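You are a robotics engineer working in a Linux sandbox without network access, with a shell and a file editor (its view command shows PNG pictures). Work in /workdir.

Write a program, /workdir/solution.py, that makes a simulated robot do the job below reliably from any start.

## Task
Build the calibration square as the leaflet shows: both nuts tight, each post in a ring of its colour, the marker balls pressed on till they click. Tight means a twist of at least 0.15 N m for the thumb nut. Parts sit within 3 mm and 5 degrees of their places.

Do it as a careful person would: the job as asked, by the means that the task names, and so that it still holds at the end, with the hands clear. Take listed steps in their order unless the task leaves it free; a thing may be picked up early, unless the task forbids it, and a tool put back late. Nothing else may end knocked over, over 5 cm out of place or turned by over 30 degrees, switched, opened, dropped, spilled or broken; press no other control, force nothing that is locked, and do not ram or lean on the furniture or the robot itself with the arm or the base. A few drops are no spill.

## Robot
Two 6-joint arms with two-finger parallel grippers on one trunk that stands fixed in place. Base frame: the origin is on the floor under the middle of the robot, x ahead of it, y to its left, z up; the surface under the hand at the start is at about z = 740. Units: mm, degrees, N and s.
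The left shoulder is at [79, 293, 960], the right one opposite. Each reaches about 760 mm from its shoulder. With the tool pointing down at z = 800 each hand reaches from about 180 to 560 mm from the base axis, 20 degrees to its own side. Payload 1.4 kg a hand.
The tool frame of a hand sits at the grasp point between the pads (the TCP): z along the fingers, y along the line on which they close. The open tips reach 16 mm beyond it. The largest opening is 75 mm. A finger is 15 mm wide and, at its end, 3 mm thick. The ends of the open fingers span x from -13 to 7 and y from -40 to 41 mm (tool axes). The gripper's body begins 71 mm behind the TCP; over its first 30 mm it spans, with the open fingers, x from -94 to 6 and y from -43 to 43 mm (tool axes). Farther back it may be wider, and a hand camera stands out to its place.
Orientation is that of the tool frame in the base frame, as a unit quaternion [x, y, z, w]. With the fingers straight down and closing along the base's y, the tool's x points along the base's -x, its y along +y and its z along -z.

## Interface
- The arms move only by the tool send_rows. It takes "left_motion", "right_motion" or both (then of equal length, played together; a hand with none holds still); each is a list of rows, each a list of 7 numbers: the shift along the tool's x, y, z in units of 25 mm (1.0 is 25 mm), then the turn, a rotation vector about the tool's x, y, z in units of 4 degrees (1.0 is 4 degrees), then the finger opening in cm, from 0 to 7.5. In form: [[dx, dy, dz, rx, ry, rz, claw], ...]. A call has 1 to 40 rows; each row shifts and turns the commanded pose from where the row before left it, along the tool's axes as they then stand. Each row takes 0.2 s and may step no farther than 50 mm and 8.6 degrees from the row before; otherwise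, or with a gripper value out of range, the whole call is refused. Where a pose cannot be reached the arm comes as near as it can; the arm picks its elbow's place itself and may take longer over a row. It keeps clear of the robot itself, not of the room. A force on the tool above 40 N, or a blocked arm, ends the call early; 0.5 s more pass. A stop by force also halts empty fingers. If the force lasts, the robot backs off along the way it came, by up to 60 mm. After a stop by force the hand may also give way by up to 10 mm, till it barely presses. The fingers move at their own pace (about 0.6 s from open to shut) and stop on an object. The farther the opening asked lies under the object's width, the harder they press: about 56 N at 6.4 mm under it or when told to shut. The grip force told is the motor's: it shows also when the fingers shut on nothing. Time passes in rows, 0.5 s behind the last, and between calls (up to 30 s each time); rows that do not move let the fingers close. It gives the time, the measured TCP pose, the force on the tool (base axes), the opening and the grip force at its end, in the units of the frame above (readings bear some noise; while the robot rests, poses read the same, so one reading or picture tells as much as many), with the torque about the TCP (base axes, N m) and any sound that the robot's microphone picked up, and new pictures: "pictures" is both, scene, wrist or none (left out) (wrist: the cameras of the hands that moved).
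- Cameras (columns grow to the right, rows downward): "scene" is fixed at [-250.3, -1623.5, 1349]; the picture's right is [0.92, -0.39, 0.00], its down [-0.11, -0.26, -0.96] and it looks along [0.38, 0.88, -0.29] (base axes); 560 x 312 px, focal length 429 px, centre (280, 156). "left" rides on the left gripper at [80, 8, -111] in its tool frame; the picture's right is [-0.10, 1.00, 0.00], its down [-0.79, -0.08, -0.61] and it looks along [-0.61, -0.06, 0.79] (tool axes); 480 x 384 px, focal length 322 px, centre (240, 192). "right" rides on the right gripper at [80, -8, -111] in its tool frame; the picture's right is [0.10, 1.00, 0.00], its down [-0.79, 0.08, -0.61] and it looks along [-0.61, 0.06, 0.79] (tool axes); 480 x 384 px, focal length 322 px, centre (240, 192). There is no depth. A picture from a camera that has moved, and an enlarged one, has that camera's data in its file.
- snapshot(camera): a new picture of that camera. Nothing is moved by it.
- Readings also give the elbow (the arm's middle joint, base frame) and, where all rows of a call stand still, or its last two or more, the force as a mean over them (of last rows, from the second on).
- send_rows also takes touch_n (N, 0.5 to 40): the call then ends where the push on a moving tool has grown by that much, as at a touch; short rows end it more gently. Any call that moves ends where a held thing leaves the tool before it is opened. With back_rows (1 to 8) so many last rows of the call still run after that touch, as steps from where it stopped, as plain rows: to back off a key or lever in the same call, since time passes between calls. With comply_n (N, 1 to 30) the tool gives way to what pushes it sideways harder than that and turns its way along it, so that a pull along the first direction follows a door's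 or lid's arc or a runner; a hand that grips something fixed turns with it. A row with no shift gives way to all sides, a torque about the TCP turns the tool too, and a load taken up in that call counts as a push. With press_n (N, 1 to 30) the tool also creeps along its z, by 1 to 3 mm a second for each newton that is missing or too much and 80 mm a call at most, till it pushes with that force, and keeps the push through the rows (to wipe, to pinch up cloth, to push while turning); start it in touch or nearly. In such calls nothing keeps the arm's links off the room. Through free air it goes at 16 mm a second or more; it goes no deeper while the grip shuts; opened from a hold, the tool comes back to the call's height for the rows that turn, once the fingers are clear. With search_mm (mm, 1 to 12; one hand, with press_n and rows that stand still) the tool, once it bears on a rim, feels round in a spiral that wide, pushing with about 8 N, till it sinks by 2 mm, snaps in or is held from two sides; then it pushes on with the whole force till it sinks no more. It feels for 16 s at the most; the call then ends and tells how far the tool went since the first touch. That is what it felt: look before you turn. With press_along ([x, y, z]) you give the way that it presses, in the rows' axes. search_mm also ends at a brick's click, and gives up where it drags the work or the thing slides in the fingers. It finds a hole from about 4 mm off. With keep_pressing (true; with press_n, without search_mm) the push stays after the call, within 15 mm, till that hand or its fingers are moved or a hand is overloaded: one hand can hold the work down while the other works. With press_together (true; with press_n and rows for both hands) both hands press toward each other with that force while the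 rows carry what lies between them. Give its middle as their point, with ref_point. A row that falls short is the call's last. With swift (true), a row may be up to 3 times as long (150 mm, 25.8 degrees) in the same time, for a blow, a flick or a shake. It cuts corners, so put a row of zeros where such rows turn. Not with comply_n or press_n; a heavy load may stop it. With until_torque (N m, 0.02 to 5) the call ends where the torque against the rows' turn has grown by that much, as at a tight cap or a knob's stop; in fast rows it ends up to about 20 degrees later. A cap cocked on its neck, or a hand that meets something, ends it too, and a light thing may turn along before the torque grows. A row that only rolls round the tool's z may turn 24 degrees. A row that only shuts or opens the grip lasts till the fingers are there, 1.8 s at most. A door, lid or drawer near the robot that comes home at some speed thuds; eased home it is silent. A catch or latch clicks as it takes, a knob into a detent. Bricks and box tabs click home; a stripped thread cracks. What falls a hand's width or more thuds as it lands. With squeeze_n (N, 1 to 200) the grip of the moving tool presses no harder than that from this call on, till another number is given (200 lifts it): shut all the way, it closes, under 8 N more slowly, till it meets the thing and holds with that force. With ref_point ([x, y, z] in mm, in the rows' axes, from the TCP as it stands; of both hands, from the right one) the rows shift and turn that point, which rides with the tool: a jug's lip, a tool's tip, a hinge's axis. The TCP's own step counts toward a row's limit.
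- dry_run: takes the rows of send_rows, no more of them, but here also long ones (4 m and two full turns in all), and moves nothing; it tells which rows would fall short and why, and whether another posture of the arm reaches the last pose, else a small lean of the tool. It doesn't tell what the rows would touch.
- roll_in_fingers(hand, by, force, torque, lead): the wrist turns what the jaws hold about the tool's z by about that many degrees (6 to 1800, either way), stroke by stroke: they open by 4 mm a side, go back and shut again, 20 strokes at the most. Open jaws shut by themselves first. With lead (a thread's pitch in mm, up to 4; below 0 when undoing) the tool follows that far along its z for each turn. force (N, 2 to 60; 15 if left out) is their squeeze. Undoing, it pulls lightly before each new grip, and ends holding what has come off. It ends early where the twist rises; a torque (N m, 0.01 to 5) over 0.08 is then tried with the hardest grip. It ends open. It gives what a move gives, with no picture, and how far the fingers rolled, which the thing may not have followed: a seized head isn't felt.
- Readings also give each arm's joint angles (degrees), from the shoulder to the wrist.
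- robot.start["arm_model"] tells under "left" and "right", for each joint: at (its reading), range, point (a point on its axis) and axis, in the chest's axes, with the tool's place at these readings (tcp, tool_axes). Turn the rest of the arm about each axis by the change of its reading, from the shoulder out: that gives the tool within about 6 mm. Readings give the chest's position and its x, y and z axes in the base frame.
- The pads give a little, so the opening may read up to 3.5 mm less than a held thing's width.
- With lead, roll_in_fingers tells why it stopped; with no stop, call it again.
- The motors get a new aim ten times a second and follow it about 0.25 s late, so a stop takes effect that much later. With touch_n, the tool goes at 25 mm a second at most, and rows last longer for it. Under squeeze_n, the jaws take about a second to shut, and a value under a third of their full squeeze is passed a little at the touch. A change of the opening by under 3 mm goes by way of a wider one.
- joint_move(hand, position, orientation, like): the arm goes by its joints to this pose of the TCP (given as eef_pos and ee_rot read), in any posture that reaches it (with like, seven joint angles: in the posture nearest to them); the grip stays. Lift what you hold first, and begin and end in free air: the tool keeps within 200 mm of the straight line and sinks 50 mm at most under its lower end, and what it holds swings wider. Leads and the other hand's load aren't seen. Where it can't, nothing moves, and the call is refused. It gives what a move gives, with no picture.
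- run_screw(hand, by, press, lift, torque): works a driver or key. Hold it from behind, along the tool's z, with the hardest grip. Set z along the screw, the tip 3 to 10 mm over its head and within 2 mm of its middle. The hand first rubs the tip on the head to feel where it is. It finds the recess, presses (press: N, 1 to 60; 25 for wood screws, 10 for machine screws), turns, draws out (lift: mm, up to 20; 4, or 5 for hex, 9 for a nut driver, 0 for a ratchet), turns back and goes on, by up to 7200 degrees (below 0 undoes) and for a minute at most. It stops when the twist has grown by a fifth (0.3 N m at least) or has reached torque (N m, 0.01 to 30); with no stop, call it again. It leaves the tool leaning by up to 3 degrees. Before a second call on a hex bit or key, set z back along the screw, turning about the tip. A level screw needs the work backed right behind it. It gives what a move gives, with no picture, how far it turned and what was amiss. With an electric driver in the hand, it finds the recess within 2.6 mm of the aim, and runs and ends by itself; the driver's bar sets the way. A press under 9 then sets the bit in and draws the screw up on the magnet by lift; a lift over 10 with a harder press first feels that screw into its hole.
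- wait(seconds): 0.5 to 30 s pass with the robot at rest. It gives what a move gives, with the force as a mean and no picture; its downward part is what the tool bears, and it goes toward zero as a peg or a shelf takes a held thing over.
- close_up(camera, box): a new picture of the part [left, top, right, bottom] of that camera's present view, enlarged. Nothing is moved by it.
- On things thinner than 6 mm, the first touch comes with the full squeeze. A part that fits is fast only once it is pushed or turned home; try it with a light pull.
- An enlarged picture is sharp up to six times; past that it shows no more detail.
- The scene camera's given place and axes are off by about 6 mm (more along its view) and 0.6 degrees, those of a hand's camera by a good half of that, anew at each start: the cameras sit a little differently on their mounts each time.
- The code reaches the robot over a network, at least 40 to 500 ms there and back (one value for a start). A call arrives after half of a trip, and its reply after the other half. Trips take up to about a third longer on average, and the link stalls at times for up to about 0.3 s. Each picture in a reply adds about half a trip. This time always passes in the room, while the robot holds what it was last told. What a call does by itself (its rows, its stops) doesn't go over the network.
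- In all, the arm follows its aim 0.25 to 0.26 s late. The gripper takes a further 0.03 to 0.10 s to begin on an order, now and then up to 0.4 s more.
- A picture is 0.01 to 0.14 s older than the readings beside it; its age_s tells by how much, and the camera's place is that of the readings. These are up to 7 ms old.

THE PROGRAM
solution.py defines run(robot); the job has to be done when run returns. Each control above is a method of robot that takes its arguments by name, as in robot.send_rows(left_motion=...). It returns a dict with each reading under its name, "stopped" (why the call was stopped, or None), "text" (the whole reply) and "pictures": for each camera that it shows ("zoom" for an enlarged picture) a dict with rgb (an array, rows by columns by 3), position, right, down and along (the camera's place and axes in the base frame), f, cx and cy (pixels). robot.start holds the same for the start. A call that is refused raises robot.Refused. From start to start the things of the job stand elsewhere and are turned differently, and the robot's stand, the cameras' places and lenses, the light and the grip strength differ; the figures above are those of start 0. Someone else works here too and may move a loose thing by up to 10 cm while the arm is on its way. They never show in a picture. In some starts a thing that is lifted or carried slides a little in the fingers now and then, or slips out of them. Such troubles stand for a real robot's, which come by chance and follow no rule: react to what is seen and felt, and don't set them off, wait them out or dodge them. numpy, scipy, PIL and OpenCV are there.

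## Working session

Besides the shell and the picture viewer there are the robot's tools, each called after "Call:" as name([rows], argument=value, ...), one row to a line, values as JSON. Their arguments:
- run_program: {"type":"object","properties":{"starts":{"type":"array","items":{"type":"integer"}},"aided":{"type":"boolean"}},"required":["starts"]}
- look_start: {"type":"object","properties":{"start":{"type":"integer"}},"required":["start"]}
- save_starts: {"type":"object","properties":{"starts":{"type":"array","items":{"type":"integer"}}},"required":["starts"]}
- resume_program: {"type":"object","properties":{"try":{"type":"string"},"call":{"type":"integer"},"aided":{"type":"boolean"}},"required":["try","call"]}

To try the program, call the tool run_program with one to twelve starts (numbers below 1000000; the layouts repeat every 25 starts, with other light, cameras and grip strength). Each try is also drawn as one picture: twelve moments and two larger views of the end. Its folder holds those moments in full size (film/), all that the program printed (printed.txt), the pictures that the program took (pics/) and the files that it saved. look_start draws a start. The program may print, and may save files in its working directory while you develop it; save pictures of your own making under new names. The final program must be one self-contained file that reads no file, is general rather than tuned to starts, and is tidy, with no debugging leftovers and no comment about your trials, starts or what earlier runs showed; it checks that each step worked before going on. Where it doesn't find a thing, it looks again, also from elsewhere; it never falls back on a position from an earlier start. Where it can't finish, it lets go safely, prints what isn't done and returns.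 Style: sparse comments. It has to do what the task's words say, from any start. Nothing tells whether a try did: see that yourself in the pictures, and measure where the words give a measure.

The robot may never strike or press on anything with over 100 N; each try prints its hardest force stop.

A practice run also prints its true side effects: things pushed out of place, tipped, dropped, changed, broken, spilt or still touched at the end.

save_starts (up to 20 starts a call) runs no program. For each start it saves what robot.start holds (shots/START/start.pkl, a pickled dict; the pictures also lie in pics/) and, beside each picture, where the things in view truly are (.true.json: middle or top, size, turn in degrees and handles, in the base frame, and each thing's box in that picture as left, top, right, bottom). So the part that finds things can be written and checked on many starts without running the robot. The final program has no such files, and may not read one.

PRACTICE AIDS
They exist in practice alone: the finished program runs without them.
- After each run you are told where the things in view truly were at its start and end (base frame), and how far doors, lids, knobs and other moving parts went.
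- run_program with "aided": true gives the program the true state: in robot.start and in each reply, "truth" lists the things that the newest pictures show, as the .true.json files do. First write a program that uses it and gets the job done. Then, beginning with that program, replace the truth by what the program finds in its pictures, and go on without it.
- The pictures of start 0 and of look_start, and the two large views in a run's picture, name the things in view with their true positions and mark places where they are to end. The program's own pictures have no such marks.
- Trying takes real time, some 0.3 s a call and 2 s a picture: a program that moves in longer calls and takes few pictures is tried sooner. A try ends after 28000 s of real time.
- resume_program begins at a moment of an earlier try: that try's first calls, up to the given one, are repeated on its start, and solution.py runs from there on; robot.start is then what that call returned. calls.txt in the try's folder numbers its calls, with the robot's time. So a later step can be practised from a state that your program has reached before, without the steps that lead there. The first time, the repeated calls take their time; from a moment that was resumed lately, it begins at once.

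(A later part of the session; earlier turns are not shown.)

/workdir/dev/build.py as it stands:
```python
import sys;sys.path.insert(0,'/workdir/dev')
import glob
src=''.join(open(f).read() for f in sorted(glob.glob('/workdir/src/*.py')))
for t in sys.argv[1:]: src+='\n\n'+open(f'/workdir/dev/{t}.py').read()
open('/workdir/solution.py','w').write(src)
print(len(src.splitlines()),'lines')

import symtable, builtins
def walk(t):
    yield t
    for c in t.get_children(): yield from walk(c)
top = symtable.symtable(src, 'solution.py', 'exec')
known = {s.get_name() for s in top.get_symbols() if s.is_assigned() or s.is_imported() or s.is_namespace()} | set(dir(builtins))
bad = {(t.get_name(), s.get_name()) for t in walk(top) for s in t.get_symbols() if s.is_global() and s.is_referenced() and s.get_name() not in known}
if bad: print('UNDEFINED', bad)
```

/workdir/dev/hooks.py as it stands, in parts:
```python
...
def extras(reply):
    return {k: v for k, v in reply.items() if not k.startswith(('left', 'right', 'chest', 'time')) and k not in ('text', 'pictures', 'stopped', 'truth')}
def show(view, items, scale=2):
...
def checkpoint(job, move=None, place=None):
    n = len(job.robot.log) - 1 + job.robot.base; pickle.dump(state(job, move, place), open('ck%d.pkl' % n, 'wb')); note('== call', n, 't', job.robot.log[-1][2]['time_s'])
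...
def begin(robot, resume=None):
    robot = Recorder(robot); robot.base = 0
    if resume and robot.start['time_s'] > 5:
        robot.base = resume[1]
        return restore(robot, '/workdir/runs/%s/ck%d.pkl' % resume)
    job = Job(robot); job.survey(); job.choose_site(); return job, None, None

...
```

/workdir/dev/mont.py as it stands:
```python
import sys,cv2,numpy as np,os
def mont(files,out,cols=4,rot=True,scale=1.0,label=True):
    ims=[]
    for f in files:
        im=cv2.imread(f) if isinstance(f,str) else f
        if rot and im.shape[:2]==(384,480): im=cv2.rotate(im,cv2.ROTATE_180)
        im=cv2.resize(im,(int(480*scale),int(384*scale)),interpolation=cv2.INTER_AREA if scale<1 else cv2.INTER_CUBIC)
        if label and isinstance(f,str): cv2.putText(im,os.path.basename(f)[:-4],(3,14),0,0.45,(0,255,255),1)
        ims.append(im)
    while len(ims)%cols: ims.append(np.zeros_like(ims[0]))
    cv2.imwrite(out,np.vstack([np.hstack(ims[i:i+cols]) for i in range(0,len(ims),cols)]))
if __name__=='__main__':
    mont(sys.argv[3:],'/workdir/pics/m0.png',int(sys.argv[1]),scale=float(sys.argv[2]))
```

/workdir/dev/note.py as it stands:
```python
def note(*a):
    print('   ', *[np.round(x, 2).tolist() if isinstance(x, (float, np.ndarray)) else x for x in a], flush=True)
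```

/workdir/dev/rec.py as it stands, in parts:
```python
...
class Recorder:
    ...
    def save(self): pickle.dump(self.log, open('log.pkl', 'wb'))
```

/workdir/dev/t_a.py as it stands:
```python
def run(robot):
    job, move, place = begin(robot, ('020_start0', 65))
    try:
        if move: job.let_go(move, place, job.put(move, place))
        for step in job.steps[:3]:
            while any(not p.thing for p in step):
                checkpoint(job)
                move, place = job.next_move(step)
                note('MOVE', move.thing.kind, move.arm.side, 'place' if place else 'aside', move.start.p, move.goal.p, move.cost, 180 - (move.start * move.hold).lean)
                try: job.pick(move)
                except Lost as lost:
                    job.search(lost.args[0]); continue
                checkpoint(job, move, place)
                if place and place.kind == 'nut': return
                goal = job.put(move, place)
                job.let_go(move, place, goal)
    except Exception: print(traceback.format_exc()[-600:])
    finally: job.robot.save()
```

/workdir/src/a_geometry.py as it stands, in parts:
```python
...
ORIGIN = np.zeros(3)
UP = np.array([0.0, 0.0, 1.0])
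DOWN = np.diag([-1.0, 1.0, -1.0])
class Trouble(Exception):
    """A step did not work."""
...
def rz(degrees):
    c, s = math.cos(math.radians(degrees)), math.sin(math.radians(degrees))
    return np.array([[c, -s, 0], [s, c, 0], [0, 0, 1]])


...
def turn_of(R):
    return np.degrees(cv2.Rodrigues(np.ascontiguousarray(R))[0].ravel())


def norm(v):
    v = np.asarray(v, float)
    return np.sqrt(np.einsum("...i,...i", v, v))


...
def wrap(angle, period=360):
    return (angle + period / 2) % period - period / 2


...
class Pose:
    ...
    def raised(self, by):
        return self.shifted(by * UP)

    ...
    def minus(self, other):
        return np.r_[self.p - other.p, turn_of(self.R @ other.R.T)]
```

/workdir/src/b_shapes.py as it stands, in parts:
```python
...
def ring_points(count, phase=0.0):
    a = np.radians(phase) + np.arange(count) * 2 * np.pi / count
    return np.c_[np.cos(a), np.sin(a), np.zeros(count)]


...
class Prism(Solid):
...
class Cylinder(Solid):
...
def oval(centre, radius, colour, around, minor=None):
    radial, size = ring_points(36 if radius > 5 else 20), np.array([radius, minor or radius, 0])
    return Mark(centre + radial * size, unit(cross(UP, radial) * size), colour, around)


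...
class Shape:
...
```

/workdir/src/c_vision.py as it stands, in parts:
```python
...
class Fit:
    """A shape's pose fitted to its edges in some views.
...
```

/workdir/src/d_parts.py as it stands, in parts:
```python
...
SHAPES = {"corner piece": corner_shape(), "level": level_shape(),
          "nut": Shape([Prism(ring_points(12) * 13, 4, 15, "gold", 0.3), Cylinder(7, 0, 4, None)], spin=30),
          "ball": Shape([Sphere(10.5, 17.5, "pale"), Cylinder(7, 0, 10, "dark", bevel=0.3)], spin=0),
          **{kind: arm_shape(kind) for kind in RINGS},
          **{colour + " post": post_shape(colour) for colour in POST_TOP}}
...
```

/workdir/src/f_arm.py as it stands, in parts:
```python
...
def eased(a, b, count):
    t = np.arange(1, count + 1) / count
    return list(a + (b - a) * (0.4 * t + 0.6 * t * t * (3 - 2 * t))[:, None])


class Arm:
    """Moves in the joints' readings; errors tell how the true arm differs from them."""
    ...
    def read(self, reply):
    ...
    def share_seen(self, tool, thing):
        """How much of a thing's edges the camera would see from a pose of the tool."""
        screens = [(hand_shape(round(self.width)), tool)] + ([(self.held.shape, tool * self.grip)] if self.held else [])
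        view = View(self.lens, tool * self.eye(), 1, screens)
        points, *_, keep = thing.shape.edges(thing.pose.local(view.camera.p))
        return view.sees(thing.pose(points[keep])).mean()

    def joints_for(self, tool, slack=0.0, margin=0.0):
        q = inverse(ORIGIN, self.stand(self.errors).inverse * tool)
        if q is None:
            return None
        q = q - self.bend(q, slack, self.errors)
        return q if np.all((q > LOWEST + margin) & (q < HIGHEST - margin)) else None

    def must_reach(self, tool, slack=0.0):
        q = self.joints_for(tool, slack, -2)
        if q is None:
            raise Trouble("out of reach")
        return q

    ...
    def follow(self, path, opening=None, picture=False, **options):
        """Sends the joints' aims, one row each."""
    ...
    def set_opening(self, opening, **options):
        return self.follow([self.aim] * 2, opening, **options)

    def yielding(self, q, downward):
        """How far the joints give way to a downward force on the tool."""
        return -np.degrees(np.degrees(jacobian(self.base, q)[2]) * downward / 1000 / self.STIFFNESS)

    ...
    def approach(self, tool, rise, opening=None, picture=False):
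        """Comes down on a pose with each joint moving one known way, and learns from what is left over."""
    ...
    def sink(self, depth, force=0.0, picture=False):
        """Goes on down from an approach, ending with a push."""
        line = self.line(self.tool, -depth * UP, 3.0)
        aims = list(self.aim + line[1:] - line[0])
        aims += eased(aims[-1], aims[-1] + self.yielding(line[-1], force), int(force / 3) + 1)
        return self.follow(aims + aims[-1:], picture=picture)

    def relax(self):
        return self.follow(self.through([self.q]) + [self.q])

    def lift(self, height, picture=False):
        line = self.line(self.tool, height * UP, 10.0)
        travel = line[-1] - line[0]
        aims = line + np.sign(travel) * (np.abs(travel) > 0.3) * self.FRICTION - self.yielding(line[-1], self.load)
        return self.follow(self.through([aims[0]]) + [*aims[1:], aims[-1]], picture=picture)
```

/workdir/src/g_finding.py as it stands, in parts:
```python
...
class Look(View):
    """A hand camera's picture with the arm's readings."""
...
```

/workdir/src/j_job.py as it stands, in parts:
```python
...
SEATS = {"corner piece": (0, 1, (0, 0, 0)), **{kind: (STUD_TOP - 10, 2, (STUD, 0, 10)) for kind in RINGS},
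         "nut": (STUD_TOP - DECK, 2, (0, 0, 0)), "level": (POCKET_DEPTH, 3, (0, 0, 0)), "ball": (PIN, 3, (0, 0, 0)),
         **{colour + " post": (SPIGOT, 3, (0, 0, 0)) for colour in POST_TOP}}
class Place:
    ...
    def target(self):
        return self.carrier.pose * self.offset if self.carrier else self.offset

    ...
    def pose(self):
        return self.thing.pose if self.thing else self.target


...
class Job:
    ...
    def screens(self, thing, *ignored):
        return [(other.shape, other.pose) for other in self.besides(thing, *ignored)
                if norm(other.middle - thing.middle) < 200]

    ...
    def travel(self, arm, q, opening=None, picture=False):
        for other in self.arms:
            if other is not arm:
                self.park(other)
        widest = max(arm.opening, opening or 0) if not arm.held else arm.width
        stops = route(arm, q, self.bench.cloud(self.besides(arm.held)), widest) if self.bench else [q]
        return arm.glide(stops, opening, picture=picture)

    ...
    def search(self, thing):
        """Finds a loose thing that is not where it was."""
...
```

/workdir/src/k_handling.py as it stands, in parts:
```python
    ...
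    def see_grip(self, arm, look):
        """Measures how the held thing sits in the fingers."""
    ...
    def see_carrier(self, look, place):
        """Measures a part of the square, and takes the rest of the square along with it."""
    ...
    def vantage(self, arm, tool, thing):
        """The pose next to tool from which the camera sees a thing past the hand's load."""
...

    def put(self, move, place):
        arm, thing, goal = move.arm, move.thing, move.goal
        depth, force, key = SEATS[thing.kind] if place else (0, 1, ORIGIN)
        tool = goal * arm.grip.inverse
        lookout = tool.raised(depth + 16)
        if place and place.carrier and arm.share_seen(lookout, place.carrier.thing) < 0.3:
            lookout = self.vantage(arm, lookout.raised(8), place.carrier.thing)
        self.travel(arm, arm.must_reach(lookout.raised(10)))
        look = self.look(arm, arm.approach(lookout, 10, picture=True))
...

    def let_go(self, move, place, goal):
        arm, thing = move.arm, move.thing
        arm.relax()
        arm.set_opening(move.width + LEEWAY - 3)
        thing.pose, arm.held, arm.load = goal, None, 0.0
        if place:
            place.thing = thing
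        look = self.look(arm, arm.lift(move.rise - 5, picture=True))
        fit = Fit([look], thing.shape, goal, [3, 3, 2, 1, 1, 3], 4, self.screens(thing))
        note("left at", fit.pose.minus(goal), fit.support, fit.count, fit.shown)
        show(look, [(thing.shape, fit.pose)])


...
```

View /workdir/pics/m0.png

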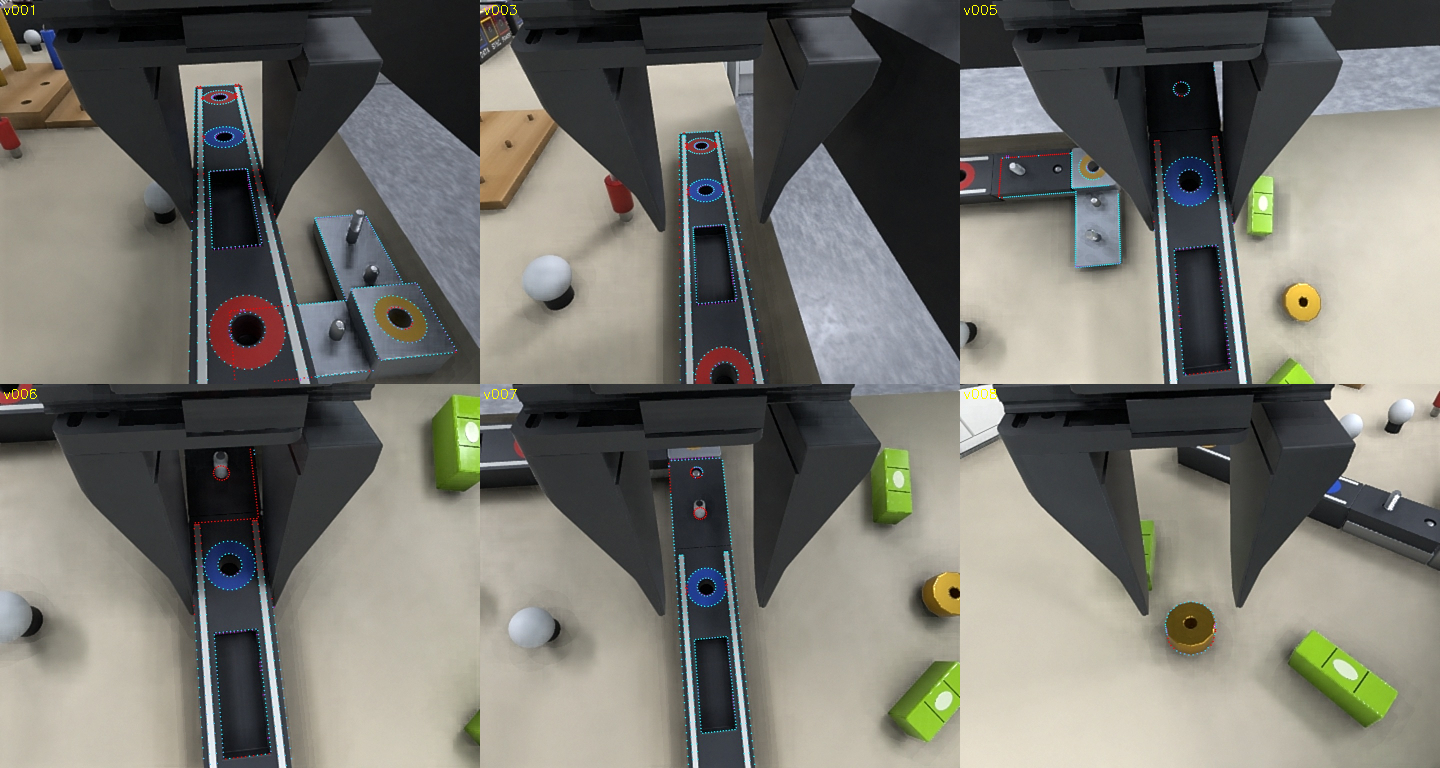

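```bash
cd /workdir && python - <<'E'
s=open('src/k_handling.py').read()
a=s.index("    def put(self, move, place):"); b=s.index("    def let_go(")
s=s[:a]+'''    def sight(self, move, place):
        """Carries the thing to its goal and looks at both. Gives the goal as it is seen."""
        arm, thing, goal = move.arm, move.thing, move.goal
        depth = SEATS[thing.kind][0] if place else 0
        lookout = (goal * arm.grip.inverse).raised(depth + 16)
        carrier = place.carrier if place else None
        aside = carrier and arm.share_seen(lookout, carrier.thing) < 0.3
        if aside:
            lookout = self.vantage(arm, lookout.raised(8), carrier.thing)
        self.travel(arm, arm.must_reach(lookout.raised(10)))
        look = self.look(arm, arm.approach(lookout, 10, picture=True))
        fits = [(thing.shape, self.see_grip(arm, look).pose)]
        if carrier:
            spin = place.target.inverse * goal
            fits.append((carrier.thing.shape, self.see_carrier(look, carrier).pose))
            goal = place.target * spin
        del look.screens[-1]
        show(look, fits)
        if aside:
            self.travel(arm, arm.must_reach((goal * arm.grip.inverse).raised(depth + 20)))
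        return goal

    def lower(self, arm, goal, depth, force, key):
        """Lines the held thing up over its goal and lowers it. Gives the height that is left."""
        tool = goal * arm.grip.inverse
        for _ in range(5):
            arm.approach(tool.raised(depth + 2.5), 12)
            miss = (arm.tool * arm.grip)(key) - goal(key) - (depth + 2.5) * UP
            note("  hover", miss, turn_of(arm.tool.R @ tool.R.T))
            if norm(miss[:2]) < (0.7 if depth else 2.5):
                break
        reply = arm.sink(depth + 2.5 + miss[2], force, picture=True)
        miss = (arm.tool * arm.grip)(key) - goal(key)
        note("  sunk", miss, turn_of(arm.tool.R @ tool.R.T), arm.force, extras(reply))
        look = self.look(arm, reply)
        show(look, [(arm.held.shape, look.tool * arm.grip)])
        return miss[2]

    def put(self, move, place):
        depth, force, key = SEATS[move.thing.kind] if place else (0, 1, ORIGIN)
        goal = self.sight(move, place)
        for attempt in range(4):
            left = self.lower(move.arm, goal, depth, force, key)
            if left < 2.5:
                return goal
            move.arm.lift(depth + 8 - left)
        raise Trouble("it does not go in")

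'''+s[b:]
open('src/k_handling.py','w').write(s)
s=open('src/d_parts.py').read()
s=s.replace("""Shape([Prism(ring_points(12) * 13, 4, 15, "gold", 0.3), Cylinder(7, 0, 4, None)], spin=30)""","""Shape([Cylinder(12.8, 4, 15, "gold", bevel=0.3), Cylinder(7, 0, 4, None)],
                       [oval((0, 0, 15), 3.3, "hole", "any")], 30)""")
open('src/d_parts.py','w').write(s)
open('dev/t_b.py','w').write('''
def run(robot):
    job, move, place = begin(robot, ('021_start0', 96))
    robot, arm = job.robot, move.arm
    try:
        goal = job.sight(move, place)
        left = job.lower(arm, goal, 12, 0, ORIGIN)
        checkpoint(job, move, place)
        for i in range(5):
            r = robot.roll_in_fingers(hand=arm.side, by=360, force=15, torque=0.25, lead=1.0)
            arm.read(r)
            if i == 0: print(r['text'][-700:])
            note('roll', (arm.tool * arm.grip).p - goal.p, arm.tool.yaw, arm.q[5], arm.width, arm.force, arm.moment, r['time_s'], r['stopped'], extras(r))
            look = Look(arm, robot.snapshot(camera=arm.side)['pictures'][arm.side])
            fit = Fit([look], move.thing.shape, Pose((arm.tool * arm.grip).p), [2, 2, 4, 1, 1, 1], 4)
            note('  nut', fit.pose.p - goal.p, fit.support, fit.count)
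            show(look, [(move.thing.shape, fit.pose)])
    except Exception: print(traceback.format_exc()[-600:])
    finally: job.robot.save()
''')
E
python dev/build.py rec note hooks t_b
```

```text
1738 lines
```

Call:
resume_program(try="021_start0", call=96)

```text
start 0: the program ran to its end; ended at 559 s after 16 calls; force stops 0; side effects: none; picture: runs/022_start0/film.png
truly, at the start (base frame, mm): corner piece middle [492.0, 277.0, 756.0], turned 17.0 degrees; long arm middle [500.0, 22.0, 750.0], turned -102.0 degrees; short arm middle [341.0, -32.0, 750.0], turned 16.0 degrees; spirit level middle [265.0, 81.0, 749.0], turned 169.0 degrees; spirit level middle [393.0, 75.0, 749.0], turned 126.0 degrees; tall gold post middle [517.0, -332.0, 786.0], turned -92.0 degrees; short red post middle [277.0, -243.0, 759.0], turned -102.0 degrees; medium blue post middle [471.0, -376.0, 775.0], turned -92.0 degrees; short red post middle [462.0, -218.0, 759.0], turned 11.0 degrees; tall gold post middle [516.0, -377.0, 786.0], turned -92.0 degrees; thumb nut middle [356.0, 304.0, 747.0], turned -133.0 degrees; thumb nut middle [337.0, 100.0, 747.0], turned -24.0 degrees; marker ball middle [342.0, -501.0, 754.0], turned 94.0 degrees; marker ball middle [531.0, -142.0, 754.0], turned 34.0 degrees; marker ball middle [304.0, -189.0, 754.0], turned -112.0 degrees; marker ball middle [493.0, -454.0, 754.0], turned 28.0 degrees
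truly, at the end (base frame, mm): corner piece middle [254.0, -70.0, 756.0], turned -92.0 degrees; long arm middle [226.0, -185.0, 750.0], turned -90.0 degrees; short arm middle [343.0, -47.0, 750.0], turned -2.0 degrees; spirit level middle [265.0, 81.0, 749.0], turned 169.0 degrees; spirit level middle [393.0, 75.0, 749.0], turned 126.0 degrees; tall gold post middle [517.0, -332.0, 786.0], turned -92.0 degrees; medium blue post middle [471.0, -376.0, 775.0], turned -92.0 degrees; medium blue post middle [519.0, -287.0, 775.0], turned -92.0 degrees; tall gold post middle [516.0, -377.0, 786.0], turned -92.0 degrees; thumb nut middle [279.0, -44.0, 773.0], turned -137.0 degrees; marker ball middle [342.0, -501.0, 754.0], turned 94.0 degrees; marker ball middle [335.0, -135.0, 754.0], turned 72.0 degrees; marker ball middle [493.0, -454.0, 754.0], turned 28.0 degrees; marker ball middle [553.0, -512.0, 754.0], turned -103.0 degrees; blue data lead middle [298.0, -555.0, 743.0]; blue plug middle [405.0, -529.0, 747.0], turned -90.0 degrees
    grip [-0.01, 0.17, 0.11, -0.0, -0.03, -0.47] 0.76 35 0.59
    carrier [0.23, -0.22, 0.0, -0.0, -0.0, -0.1] 0.81 79 0.31
    [v001]
      hover [-1.0, 1.0, -0.25] [0.25, 0.03, -0.07]
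      hover [-0.65, -0.46, -0.45] [-0.32, -0.06, -0.06]
      hover [0.54, 0.32, -1.36] [-0.23, 0.05, 0.07]
      sunk [0.52, -0.39, 5.54] [-0.32, 0.19, 0.07] [-2.3, 0.9, 3.2] {}
    [v002]
    == call 102 t 279.0
ce: [-1.5, 2.9, 6.4]
left_mean force: [-1.24, 2.53, 6.31]
left_moment: [-0.14, -0.07, 0.12]
left_width: 74.4
left_grasp_force: 0.1
left_joint angles: [62.4, 40.8, 0.0, 101.9, 41.9, 91.6, -114.9]
left_elbow: [146.1, 129.7, 1160.9]
right_eef_pos: [263.9, -442.3, 1009.6]
right_ee_rot: [0.301, 0.953, -0.009, 0.025]
right_ft_force: [-0.8, -0.2, -0.7]
right_mean force: [0.01, -0.06, -0.1]
right_moment: [0.03, 0.0, 0.0]
right_width: 0.0
right_grasp_force: 41.8
right_joint angles: [-34.9, 2.0, 0.0, 95.4, 79.6, 90.1, 0.1]
right_elbow: [82.4, -320.1, 1224.8]
chest position: [-0.1, 0.1, 959.9]
chest axes: [[1.0, 0.0, 0.0001], [0.0, 1.0, -0.0001], [-0.0001, 0.0001, 1.0]]
fingers rolled: 102.0
strokes: 4
    roll [0.88, 16.16, -21.58] -2.69 114.91 74.4 [-1.5, 2.9, 6.4] [-0.14, -0.07, 0.12] 341.4 None {'fingers rolled': 102.0, 'strokes': 4}
      nut [0.88, 16.16, -21.58] 0.0 0
    [v003]
    roll [5.29, -0.05, -24.37] -2.18 114.91 32.2 [-0.8, -1.3, 0.4] [0.0, -0.01, 0.25] 383.7 the arm has no room for the strokes {'fingers rolled': 3.0, 'strokes': 3}
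      nut [5.29, -0.05, -24.37] 0.0 0
    [v004]
    roll [8.56, -0.65, -24.74] -2.16 114.82 32.2 [-1.1, -0.1, -0.3] [-0.02, -0.09, 0.22] 420.1 the arm has no room for the strokes {'fingers rolled': 3.0, 'strokes': 3}
      nut [8.56, -0.65, -24.74] 0.0 0
    [v005]
    roll [9.02, -2.69, -14.17] -2.46 114.89 75.2 [-0.7, -0.2, 0.3] [0.03, 0.07, 0.23] 489.3 None {'fingers rolled': 3.0, 'strokes': 3}
      nut [9.02, -2.69, -14.17] 0.0 0
    [v006]
    roll [9.48, -3.51, -14.25] -2.66 114.87 75.2 [-1.3, 0.8, 1.2] [0.05, 0.03, 0.2] 558.5 None {'fingers rolled': 3.0, 'strokes': 3}
      nut [9.48, -3.51, -14.25] 0.0 0
    [v007]
```

```bash
cd /workdir/runs/022_start0; python - <<'E'
import pickle
L=pickle.load(open('log.pkl','rb'))
for n,a,r in L:
    if n=='roll_in_fingers': print(r['text'][:330].replace('\n',' | '));print()
print(L[6][2]['left_joint angles'])
E
python /workdir/dev/mont.py 3 1.0 v001.jpg v002.jpg v003.jpg
```

```text
time_s: 341.4 | left_eef_pos: [279.4, -23.0, 761.4] | left_ee_rot: [0.999, 0.023, -0.005, -0.043] | left_ft_force: [-1.5, 2.9, 6.4] | left_mean force: [-1.24, 2.53, 6.31] | left_moment: [-0.14, -0.07, 0.12] | left_width: 74.4 | left_grasp_force: 0.1 | left_joint angles: [62.4, 40.8, 0.0, 101.9, 41.9, 91.6, -114.9] | left_elbow: [146.1, 129.7, 116

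time_s: 383.7 | left_eef_pos: [283.9, -37.8, 758.6] | left_ee_rot: [1.0, 0.028, -0.006, 0.0] | left_ft_force: [-0.8, -1.3, 0.4] | left_moment: [0.0, -0.01, 0.25] | left_width: 32.2 | left_grasp_force: 14.8 | left_joint angles: [61.9, 40.7, 0.0, 102.8, 36.9, 89.4, -114.9] | left_elbow: [153.4, 133.8, 1160.9] | right_eef_pos: [264.0, -442.3, 1009.6

time_s: 420.1 | left_eef_pos: [286.7, -38.3, 758.2] | left_ee_rot: [1.0, 0.028, 0.005, 0.003] | left_ft_force: [-1.1, -0.1, -0.3] | left_moment: [-0.02, -0.09, 0.22] | left_width: 32.2 | left_grasp_force: 11.4 | left_joint angles: [61.9, 40.6, 0.0, 103.3, 35.6, 90.3, -114.8] | left_elbow: [150.9, 130.8, 1160.9] | right_eef_pos: [263.9, -442.3, 10

time_s: 489.3 | left_eef_pos: [287.1, -40.3, 768.8] | left_ee_rot: [1.0, 0.026, 0.008, 0.002] | left_ft_force: [-0.7, -0.2, 0.3] | left_mean force: [-0.82, 0.36, 0.87] | left_moment: [0.03, 0.07, 0.23] | left_width: 75.2 | left_grasp_force: 0.1 | left_joint angles: [62.1, 39.4, 0.0, 102.5, 37.5, 90.7, -114.9] | left_elbow: [148.3, 133.9, 1163.6] | 

time_s: 558.5 | left_eef_pos: [287.5, -41.2, 768.7] | left_ee_rot: [1.0, 0.025, 0.012, 0.002] | left_ft_force: [-1.3, 0.8, 1.2] | left_mean force: [-1.14, 0.97, 1.28] | left_moment: [0.05, 0.03, 0.2] | left_width: 75.2 | left_grasp_force: 0.1 | left_joint angles: [62.4, 39.4, 0.0, 102.7, 37.1, 91.2, -114.9] | left_elbow: [147.4, 137.4, 1165.6] | ri

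[57.2, 48.5, 0.0, 80.0, 50.8, 89.0, 2.6]
```

View /workdir/pics/m0.png

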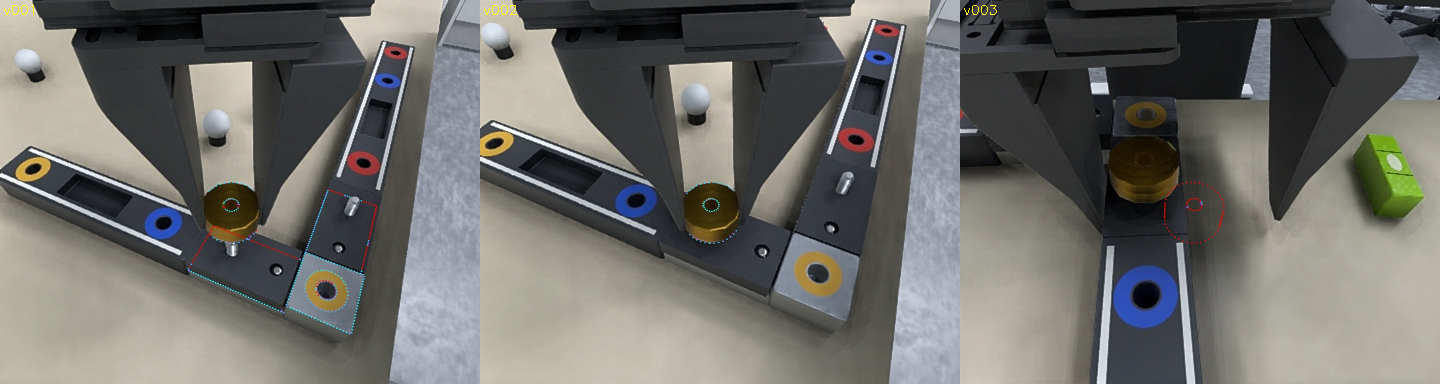

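```bash
cd /workdir
python - <<'E'
s=open('/workdir/src/f_arm.py').read()
s+='''
    def track(self, line, downward=0.0):
        """Aims for a curved path, each joint's led by its friction."""
        line = np.array(line)
        way = np.clip(np.gradient(line, axis=0) / 0.05, -1, 1)
        return list(line + way * self.FRICTION + [self.yielding(q, downward) for q in line])
'''
open('/workdir/src/f_arm.py','w').write(s)
open('/workdir/dev/t_b.py','w').write('''
def run(robot):
    job, move, place = begin(robot, ('022_start0', 102))
    robot, arm, nut = job.robot, move.arm, move.thing
    try:
        centre = (arm.tool * arm.grip).p; base = place.target.p
        def tool(yaw, z): return Pose([*centre[:2], z], rz(yaw)) * Pose((0, 0, 11), DOWN) * Pose((-0.75, 0, -10))
        def arc(a, b, z0, z1, step=8): 
            n = int(abs(b - a) / step) + 2
            return [arm.must_reach(tool(y, z)) for y, z in zip(np.linspace(a, b, n), np.linspace(z0, z1, n))]
        ok = [y for y in range(-360, 360, 2) if arm.joints_for(tool(y, centre[2]), margin=3) is not None]
        now = wrap(arm.tool.yaw - 180)
        hi = lo = int(round(now / 2) * 2)
        while hi + 2 in ok: hi += 2
        while lo - 2 in ok: lo -= 2
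        note('range', now, lo, hi, centre - base)
        z = centre[2]
        for i in range(7):
            line = arc(now, lo, z, z)
            aims = arm.track(line, 2)
            for k in range(0, len(aims), 9):
                r = arm.follow(aims[k:k + 9])
                print('  ', i, k, np.round(np.r_[(arm.tool * Pose((0.75, 0, 21))).p - base, (arm.aim - arm.q)[5], arm.force, arm.moment[2]], 2).tolist(), extras(r))
                if (arm.aim - arm.q)[5] > 3: break
            tight = (arm.aim - arm.q)[5] > 3
            arm.relax(); arm.set_opening(40); arm.held = None
            r = arm.follow(arm.track(arc(wrap(arm.tool.yaw - 180 - lo + 20) + lo - 20 if 0 else lo if not tight else wrap(arm.tool.yaw - 180 - (lo + hi) / 2) + (lo + hi) / 2, hi, z, z)), picture=True)
            look = job.look(arm, r)
            fit = Fit([look], nut.shape, Pose([*centre[:2], z]), [2, 2, 3, .3, .3, 1], 3)
            deck = Fit([look], SHAPES['short arm'], job.places[2].thing.pose, [3, 3, .1, .1, .1, 2], 3, [(nut.shape, fit.pose)])
            note('nut', fit.pose.p - base, fit.support, fit.count, deck.pose.minus(job.places[2].thing.pose), deck.support, 'tool', (arm.tool * Pose((0.75, 0, 21))).p - base)
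            show(look, [(nut.shape, fit.pose), (SHAPES['short arm'], deck.pose)])
            checkpoint(job, move, place)
            if tight: break
            if fit.support > .6: z = fit.pose.p[2]
            arm.set_opening(0); now = hi
    except Exception: print(traceback.format_exc()[-600:])
    finally: job.robot.save()
''')
E
python dev/build.py rec note hooks t_b
```

```text
1763 lines
```

Call:
resume_program(try="022_start0", call=102)

```text
start 0: the program ran to its end; ended at 407 s after 54 calls; force stops 0; side effects: square nut short is still touched; picture: runs/023_start0/film.png
truly, at the start (base frame, mm): corner piece middle [492.0, 277.0, 756.0], turned 17.0 degrees; long arm middle [500.0, 22.0, 750.0], turned -102.0 degrees; short arm middle [341.0, -32.0, 750.0], turned 16.0 degrees; spirit level middle [265.0, 81.0, 749.0], turned 169.0 degrees; spirit level middle [393.0, 75.0, 749.0], turned 126.0 degrees; tall gold post middle [517.0, -332.0, 786.0], turned -92.0 degrees; short red post middle [277.0, -243.0, 759.0], turned -102.0 degrees; medium blue post middle [471.0, -376.0, 775.0], turned -92.0 degrees; short red post middle [462.0, -218.0, 759.0], turned 11.0 degrees; tall gold post middle [516.0, -377.0, 786.0], turned -92.0 degrees; thumb nut middle [356.0, 304.0, 747.0], turned -133.0 degrees; thumb nut middle [337.0, 100.0, 747.0], turned -24.0 degrees; marker ball middle [342.0, -501.0, 754.0], turned 94.0 degrees; marker ball middle [531.0, -142.0, 754.0], turned 34.0 degrees; marker ball middle [304.0, -189.0, 754.0], turned -112.0 degrees; marker ball middle [493.0, -454.0, 754.0], turned 28.0 degrees
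truly, at the end (base frame, mm): corner piece middle [255.0, -69.0, 756.0], turned -90.0 degrees; long arm middle [227.0, -185.0, 750.0], turned -90.0 degrees; short arm middle [343.0, -42.0, 750.0], turned 0.0 degrees; spirit level middle [265.0, 81.0, 749.0], turned 169.0 degrees; spirit level middle [393.0, 75.0, 749.0], turned 126.0 degrees; tall gold post middle [517.0, -332.0, 786.0], turned -92.0 degrees; medium blue post middle [471.0, -376.0, 775.0], turned -92.0 degrees; medium blue post middle [519.0, -287.0, 775.0], turned -92.0 degrees; tall gold post middle [516.0, -377.0, 786.0], turned -92.0 degrees; thumb nut middle [279.0, -41.0, 769.0], turned -118.0 degrees; marker ball middle [342.0, -501.0, 754.0], turned 94.0 degrees; marker ball middle [335.0, -135.0, 754.0], turned 72.0 degrees; marker ball middle [493.0, -454.0, 754.0], turned 28.0 degrees; marker ball middle [553.0, -512.0, 754.0], turned -103.0 degrees; blue data lead middle [298.0, -555.0, 743.0]; blue plug middle [405.0, -529.0, 747.0], turned -90.0 degrees
 [0.08, -1.01, 5.61, 0.2, 3.1, -3.8, 2.6, 0.06] {}
   0 9 [-0.02, -0.9, 5.23, 0.42, 3.1, -3.8, 1.5, 0.1] {}
    nut [-0.9, -1.08, 4.86] 0.82 64 [-1.18, -0.44, -0.19, 0.03, -0.13, -0.49] 0.87 tool [-1.39, 0.02, 3.66]
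    [v001]
    == call 107 t 292.4
   1 0 [1.65, 0.01, 2.72, 0.56, -4.1, 5.3, 1.7, 0.05] {}
   1 9 [1.17, -1.5, 2.83, 0.55, -0.7, 0.3, -0.4, 0.03] {}
   1 18 [-0.49, -1.18, 2.76, 0.17, 0.5, -1.4, 1.6, 0.05] {}
   1 27 [-0.82, -0.29, 2.47, 0.45, 1.8, -4.9, 0.8, 0.06] {}
    nut [0.09, -0.44, 4.12] 0.78 61 [-0.7, -0.32, -0.12, 0.02, -0.09, -0.31] 0.91 tool [-1.29, -0.48, 2.33]
    [v002]
    == call 115 t 311.4
   2 0 [0.39, 0.63, 1.44, 0.44, -4.0, 5.7, 0.9, 0.09] {}
   2 9 [1.33, -0.18, 1.91, 0.8, 2.9, -5.3, 0.3, 0.07] {}
   2 18 [0.24, -0.33, 1.54, 0.53, 2.4, -3.1, 1.3, 0.01] {}
   2 27 [-0.18, -0.2, 1.36, 0.95, 1.1, -2.8, 0.2, 0.04] {}
    nut [0.11, -0.2, 3.87] 0.79 62 [-0.47, -0.06, -0.14, 0.03, -0.1, -0.34] 0.93 tool [-0.44, 0.39, 2.46]
    [v003]
    == call 123 t 330.3
   3 0 [0.69, 0.36, 1.66, 0.63, -1.5, 2.3, 0.9, 0.03] {}
   3 9 [1.16, -0.5, 2.11, 0.68, 1.7, -3.5, 0.2, 0.09] {}
   3 18 [-0.12, -0.37, 1.91, 0.76, 1.3, -3.6, -0.8, 0.01] {}
   3 27 [-0.48, 0.27, 1.29, 0.91, -0.4, -1.1, 0.4, 0.03] {}
    nut [-0.49, -0.3, 3.35] 0.78 61 [-0.92, -0.13, -0.06, 0.02, -0.05, -0.46] 0.91 tool [-1.38, -0.44, 2.23]
    [v004]
    == call 131 t 349.1
   4 0 [1.15, 1.26, 1.01, 0.54, -4.0, 4.3, 0.7, 0.02] {}
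   4 9 [0.48, 0.86, 1.23, 0.41, -0.8, 2.0, 0.8, 0.06] {}
   4 18 [0.58, 0.25, 1.02, 0.52, 2.1, -0.3, 0.2, 0.08] {}
   4 27 [0.44, 0.42, 0.8, 0.54, 2.3, -4.1, 0.3, 0.05] {}
    nut [0.01, -0.02, 2.47] 0.71 55 [-0.58, -0.08, -0.15, 0.02, -0.11, -0.49] 0.94 tool [-1.35, -0.07, 2.39]
    [v005]
    == call 139 t 367.8
   5 0 [0.39, 0.88, 1.3, 0.35, -2.2, 2.3, 1.6, 0.06] {}
   5 9 [0.89, 0.08, 1.84, 0.39, 2.7, -4.6, 1.5, 0.05] {}
   5 18 [1.27, 0.53, 1.67, 0.35, 2.1, -5.2, 1.0, 0.07] {}
   5 27 [0.34, 0.53, 1.02, 0.21, 0.1, -1.2, 1.3, 0.05] {}
    nut [-0.57, -0.43, 2.1] 0.78 61 [-1.06, -0.23, -0.13, 0.02, -0.1, -0.56] 0.92 tool [-1.39, 0.12, 0.12]
    [v006]
    == call 147 t 386.6
   6 0 [1.28, 0.98, -0.8, 0.51, -1.6, -0.5, 1.2, 0.07] {}
   6 9 [1.07, -0.17, -0.56, 0.48, 0.3, -1.7, 0.7, 0.11] {}
   6 18 [0.31, 0.17, -0.86, 0.84, 1.9, -2.8, 0.6, -0.04] {}
   6 27 [-0.22, 0.71, -0.98, 0.86, 1.2, -1.8, 0.4, 0.04] {}
    nut [0.65, 0.73, 1.93] 0.81 63 [0.32, 0.7, -0.08, 0.02, -0.06, -0.3] 0.95 tool [-0.18, 0.04, 0.46]
    [v007]
    == call 155 t 405.6
```

```bash
cd /workdir && python - <<'E'
open('/workdir/dev/t_b.py','w').write('''
def run(robot):
    job, move, place = begin(robot, ('023_start0', 155))
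    robot, arm, nut = job.robot, move.arm, move.thing
    try:
        base = place.target.p; centre = base + [0.3, 0.3, 1.9]
        def tool(yaw, z): return Pose([*centre[:2], z], rz(yaw)) * Pose((0, 0, 11), DOWN) * Pose((-0.75, 0, -10))
        def arc(a, b, z0, z1, step=8): 
            n = int(abs(b - a) / step) + 2
            return [arm.must_reach(tool(y, z)) for y, z in zip(np.linspace(a, b, n), np.linspace(z0, z1, n))]
        ok = [y for y in range(-360, 360, 2) if arm.joints_for(tool(y, centre[2]), margin=3) is not None]
        now = wrap(arm.tool.yaw - 180)
        hi = lo = int(round(now / 2) * 2) - 10
        while hi + 2 in ok: hi += 2
        while lo - 2 in ok: lo -= 2
        z = centre[2]
        for i in range(6):
            arm.set_opening(0)
            aims = arm.track(arc(hi, lo, z, z, 4), 2)
            n = 0; out = []
            for k in range(0, len(aims), 4):
                r = arm.follow(aims[k:k + 4])
                out.append('%.1f/%.2f' % ((arm.aim - arm.q)[5], arm.moment[2]))
                if extras(r): print(extras(r))
                n += (arm.aim - arm.q)[5] > 2
                if n == 1 and (arm.aim - arm.q)[5] > 2: checkpoint(job, move, place)
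                if n > 1: break
            print(i, *out)
            tight = n > 0
            arm.relax(); arm.set_opening(40); arm.held = None
            r = arm.follow(arm.track(arc(wrap(arm.tool.yaw - 180 - (lo + hi) / 2) + (lo + hi) / 2, hi, z, z)), picture=True)
            look = job.look(arm, r)
            fit = Fit([look], nut.shape, Pose([*centre[:2], z]), [2, 2, 3, .3, .3, 1], 3)
            deck = Fit([look], SHAPES['short arm'], job.places[2].thing.pose, [3, 3, .1, .1, .1, 2], 3, [(nut.shape, fit.pose)])
            note('nut', fit.pose.p - base, fit.support, deck.pose.minus(job.places[2].thing.pose), deck.support)
            show(look, [(nut.shape, fit.pose), (SHAPES['short arm'], deck.pose)])
            checkpoint(job, move, place)
            if tight: break
            if fit.support > .6: z = fit.pose.p[2]
    except Exception: print(traceback.format_exc()[-600:])
    finally: job.robot.save()
''')
E
python dev/build.py rec note hooks t_b
```

```text
1766 lines
```

Call:
resume_program(try="023_start0", call=155)

```text
start 0: the program ran to its end; ended at 500 s after 57 calls; force stops 0; side effects: none; picture: runs/024_start0/film.png
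truly, at the start (base frame, mm): corner piece middle [492.0, 277.0, 756.0], turned 17.0 degrees; long arm middle [500.0, 22.0, 750.0], turned -102.0 degrees; short arm middle [341.0, -32.0, 750.0], turned 16.0 degrees; spirit level middle [265.0, 81.0, 749.0], turned 169.0 degrees; spirit level middle [393.0, 75.0, 749.0], turned 126.0 degrees; tall gold post middle [517.0, -332.0, 786.0], turned -92.0 degrees; short red post middle [277.0, -243.0, 759.0], turned -102.0 degrees; medium blue post middle [471.0, -376.0, 775.0], turned -92.0 degrees; short red post middle [462.0, -218.0, 759.0], turned 11.0 degrees; tall gold post middle [516.0, -377.0, 786.0], turned -92.0 degrees; thumb nut middle [356.0, 304.0, 747.0], turned -133.0 degrees; thumb nut middle [337.0, 100.0, 747.0], turned -24.0 degrees; marker ball middle [342.0, -501.0, 754.0], turned 94.0 degrees; marker ball middle [531.0, -142.0, 754.0], turned 34.0 degrees; marker ball middle [304.0, -189.0, 754.0], turned -112.0 degrees; marker ball middle [493.0, -454.0, 754.0], turned 28.0 degrees
truly, at the end (base frame, mm): corner piece middle [247.0, -55.0, 756.0], turned -114.0 degrees; long arm middle [178.0, -151.0, 750.0], turned -112.0 degrees; short arm middle [338.0, -65.0, 750.0], turned -24.0 degrees; spirit level middle [265.0, 81.0, 749.0], turned 169.0 degrees; spirit level middle [393.0, 75.0, 749.0], turned 126.0 degrees; tall gold post middle [517.0, -332.0, 786.0], turned -92.0 degrees; medium blue post middle [471.0, -376.0, 775.0], turned -92.0 degrees; medium blue post middle [519.0, -287.0, 775.0], turned -92.0 degrees; tall gold post middle [516.0, -377.0, 786.0], turned -92.0 degrees; thumb nut middle [280.0, -39.0, 767.0], turned -98.0 degrees; marker ball middle [342.0, -501.0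, 754.0], turned 94.0 degrees; marker ball middle [335.0, -135.0, 754.0], turned 72.0 degrees; marker ball middle [493.0, -454.0, 754.0], turned 28.0 degrees; marker ball middle [553.0, -512.0, 754.0], turned -103.0 degrees; blue data lead middle [298.0, -555.0, 743.0]; blue plug middle [405.0, -529.0, 747.0], turned -90.0 degrees
0 0.7/0.01 0.7/0.08 0.6/0.04 0.6/0.06 0.6/0.04 0.5/0.03 0.7/0.04 0.4/0.05 0.7/0.02 0.2/0.08 0.7/0.06 0.7/0.08 0.5/0.04 0.7/0.00 0.6/0.05
    nut [-0.06, 0.08, 1.02] 0.76 [-0.55, 0.57, -0.12, 0.03, -0.08, -0.62] 0.93
    [v001]
    == call 174 t 436.8
1 0.7/0.07 0.5/0.01 0.6/0.05 0.4/0.07 0.6/0.07 0.6/0.07 0.6/0.05 0.7/0.08 0.7/0.04 0.5/0.02 0.6/0.03 0.3/0.10 0.7/0.05 0.2/0.06 0.7/0.05
    nut [-0.02, 0.02, 0.14] 0.76 [-0.7, 0.19, -0.07, 0.02, -0.06, -0.65] 0.91
    [v002]
    == call 193 t 468.1
    == call 208 t 489.2
2 0.7/0.06 0.4/0.06 0.7/0.07 0.5/0.09 0.7/0.03 0.4/0.00 0.6/0.06 0.5/0.05 0.4/0.05 0.3/0.02 0.5/0.06 1.1/0.17 1.6/0.23 2.2/0.28 1.7/0.23
    nut [-0.16, 1.84, 0.22] 0.81 [-0.0, 0.0, 0.0, 0.0, 0.0, 0.0] 0.0
    [v003]
    == call 212 t 499.6
```

```bash
cd /workdir
python - <<'E'
s=open('/workdir/dev/t_b.py').read()
s=s.replace("('023_start0', 155)","('024_start0', 193)").replace("[0.3, 0.3, 1.9]","[0.0, 0.0, 0.3]")
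s=s.replace("""            aims = arm.track(arc(hi, lo, z, z, 4), 2)
""","""            aims = arm.track(arc(hi, lo, z, z, 4), 22)
            arm.follow(eased(arm.aim, aims[0], 6)); note('pressed', arm.force, arm.moment, (arm.tool * Pose((0.75, 0, 21))).p - base, arm.tool.lean)
""")
s=s.replace("out.append('%.1f/%.2f' % ((arm.aim - arm.q)[5], arm.moment[2]))","out.append('%.1f/%.2f/%.0f,%.0f,%.0f' % ((arm.aim - arm.q)[5], arm.moment[2], *arm.force))")
s=s.replace("(arm.aim - arm.q)[5] > 2","(arm.aim - arm.q)[5] > 3.2")
s=s.replace("for i in range(6)","for i in range(2)")
open('/workdir/dev/t_b.py','w').write(s)
E
python dev/build.py rec note hooks t_b
```

```text
1767 lines
```

Call:
resume_program(try="024_start0", call=193)

```text
start 0: the program ran to its end; ended at 490 s after 16 calls; force stops 0; side effects: square nut short is still touched; picture: runs/025_start0/film.png
truly, at the start (base frame, mm): corner piece middle [492.0, 277.0, 756.0], turned 17.0 degrees; long arm middle [500.0, 22.0, 750.0], turned -102.0 degrees; short arm middle [341.0, -32.0, 750.0], turned 16.0 degrees; spirit level middle [265.0, 81.0, 749.0], turned 169.0 degrees; spirit level middle [393.0, 75.0, 749.0], turned 126.0 degrees; tall gold post middle [517.0, -332.0, 786.0], turned -92.0 degrees; short red post middle [277.0, -243.0, 759.0], turned -102.0 degrees; medium blue post middle [471.0, -376.0, 775.0], turned -92.0 degrees; short red post middle [462.0, -218.0, 759.0], turned 11.0 degrees; tall gold post middle [516.0, -377.0, 786.0], turned -92.0 degrees; thumb nut middle [356.0, 304.0, 747.0], turned -133.0 degrees; thumb nut middle [337.0, 100.0, 747.0], turned -24.0 degrees; marker ball middle [342.0, -501.0, 754.0], turned 94.0 degrees; marker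 ball middle [531.0, -142.0, 754.0], turned 34.0 degrees; marker ball middle [304.0, -189.0, 754.0], turned -112.0 degrees; marker ball middle [493.0, -454.0, 754.0], turned 28.0 degrees
truly, at the end (base frame, mm): corner piece middle [255.0, -68.0, 756.0], turned -91.0 degrees; long arm middle [227.0, -184.0, 750.0], turned -90.0 degrees; short arm middle [343.0, -42.0, 750.0], turned -1.0 degrees; spirit level middle [265.0, 81.0, 749.0], turned 169.0 degrees; spirit level middle [393.0, 75.0, 749.0], turned 126.0 degrees; tall gold post middle [517.0, -332.0, 786.0], turned -92.0 degrees; medium blue post middle [471.0, -376.0, 775.0], turned -92.0 degrees; medium blue post middle [519.0, -287.0, 775.0], turned -92.0 degrees; tall gold post middle [516.0, -377.0, 786.0], turned -92.0 degrees; thumb nut middle [280.0, -41.0, 767.0], turned -56.0 degrees; marker ball middle [342.0, -501.0, 754.0], turned 94.0 degrees; marker ball middle [335.0, -135.0, 754.0], turned 72.0 degrees; marker ball middle [493.0, -454.0, 754.0], turned 28.0 degrees; marker ball middle [553.0, -512.0, 754.0], turned -103.0 degrees; blue data lead middle [298.0, -555.0, 743.0]; blue plug middle [405.0, -529.0, 747.0], turned -90.0 degrees
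    pressed [-1.5, 2.1, 19.1] [-0.35, -0.23, 0.07] [-0.32, 4.04, -4.32] 178.82
Traceback (most recent call last):
  File "solution.py", line 1748, in run
    r = arm.follow(aims[k:k + 4])
  File "solution.py", line 1719, in _logged
    try: return _follow(self, path, *a, **k)
                ~~~~~~~^^^^^^^^^^^^^^^^^^^^^
  File "solution.py", line 683, in follow
    raise Stopped(reply["stopped"] or "out of reach")
<run_path>.Stopped: out of reach
```

```bash
cd /workdir/runs/025_start0; python - <<'E'
import pickle,numpy as np
L=pickle.load(open('log.pkl','rb'))
for n,a,r in L[1:]:
    print(n[:5], r['left_eef_pos'], r['left_ft_force'], r['left_moment'], r['left_joint angles'][-1], r['left_width'], {k:v for k,v in r.items() if 'reach' in k})
G=pickle.load(open('lags.pkl','rb'))
np.set_printoptions(precision=1,suppress=True)
for g in G[-4:]: print(g[2][-1], g[2][-1]-g[3])
E
```

```text
send_ [282.5, -43.2, 782.3] [2.5, -1.9, -0.6] [0.07, 0.09, 0.02] 110.3 24.4 {}
send_ [282.7, -39.5, 778.6] [-1.5, 2.1, 19.1] [-0.35, -0.23, 0.07] 109.9 24.4 {}
send_ [281.6, -41.1, 778.7] [-1.7, 2.0, 21.2] [-0.39, -0.18, 0.07] 98.1 24.4 {}
send_ [281.0, -42.7, 778.7] [-1.3, 1.1, 20.5] [0.08, -0.17, 0.06] 82.9 24.4 {}
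send_ [279.9, -43.8, 778.5] [-0.8, 1.7, 20.8] [-0.05, -0.1, 0.06] 67.4 24.4 {}
send_ [278.4, -44.4, 778.7] [-1.3, 2.4, 20.9] [-0.12, -0.11, 0.08] 52.7 24.4 {}
send_ [277.7, -44.4, 778.7] [-3.6, 2.6, 20.5] [-0.18, -0.24, 0.07] 38.0 24.4 {}
send_ [276.2, -44.3, 779.0] [-0.9, 1.3, 20.5] [0.1, -0.03, 0.02] 23.4 24.4 {}
send_ [275.3, -43.8, 778.9] [1.7, 0.2, 21.6] [-0.07, 0.0, 0.04] 9.1 24.4 {}
send_ [273.9, -43.1, 779.1] [-0.2, 0.7, 17.2] [0.09, 0.09, 0.08] -5.1 24.4 {}
send_ [273.2, -42.3, 779.2] [2.8, -4.3, 19.0] [0.37, 0.24, 0.06] -19.3 24.4 {}
send_ [272.8, -41.2, 778.9] [-0.9, 2.1, 18.4] [-0.15, -0.16, 0.09] -33.8 24.4 {}
send_ [273.0, -40.1, 778.9] [1.1, -0.1, 19.5] [-0.14, -0.13, 0.1] -48.2 24.4 {}
send_ [273.2, -38.8, 778.7] [0.3, 0.2, 18.3] [0.32, -0.05, 0.22] -63.5 24.4 {}
send_ [273.5, -38.6, 778.7] [-0.1, -0.1, 18.9] [-0.13, -0.18, 0.13] -68.1 24.4 {'left hand out of reach, approached as far as the arm can': "row 3 (row 3: the arm would meet the robot's body; short by 2.0 mm and 4.0 degrees)"}
joint [275.7, -37.6, 781.1] [-1.4, 1.9, 1.2] [0.21, 0.1, 0.1] -68.0 24.4 {}
[-61.4  52.4  87.6  43.8   3.4  34.5] [-0.3  5.   2.9 -3.8  2.5  0.7]
[-62.5  50.5  91.   43.2   4.5  49.2] [-0.3  4.9  3.2 -3.   3.5  1. ]
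[-63.3  48.4  95.   42.6   5.3  64.3] [-0.3  5.2  2.7 -1.2  4.2  0.8]
[-63.7  46.1  99.2  42.1   5.8  79.7] [-0.7  3.8  5.9 -1.4  5.  11.7]
```

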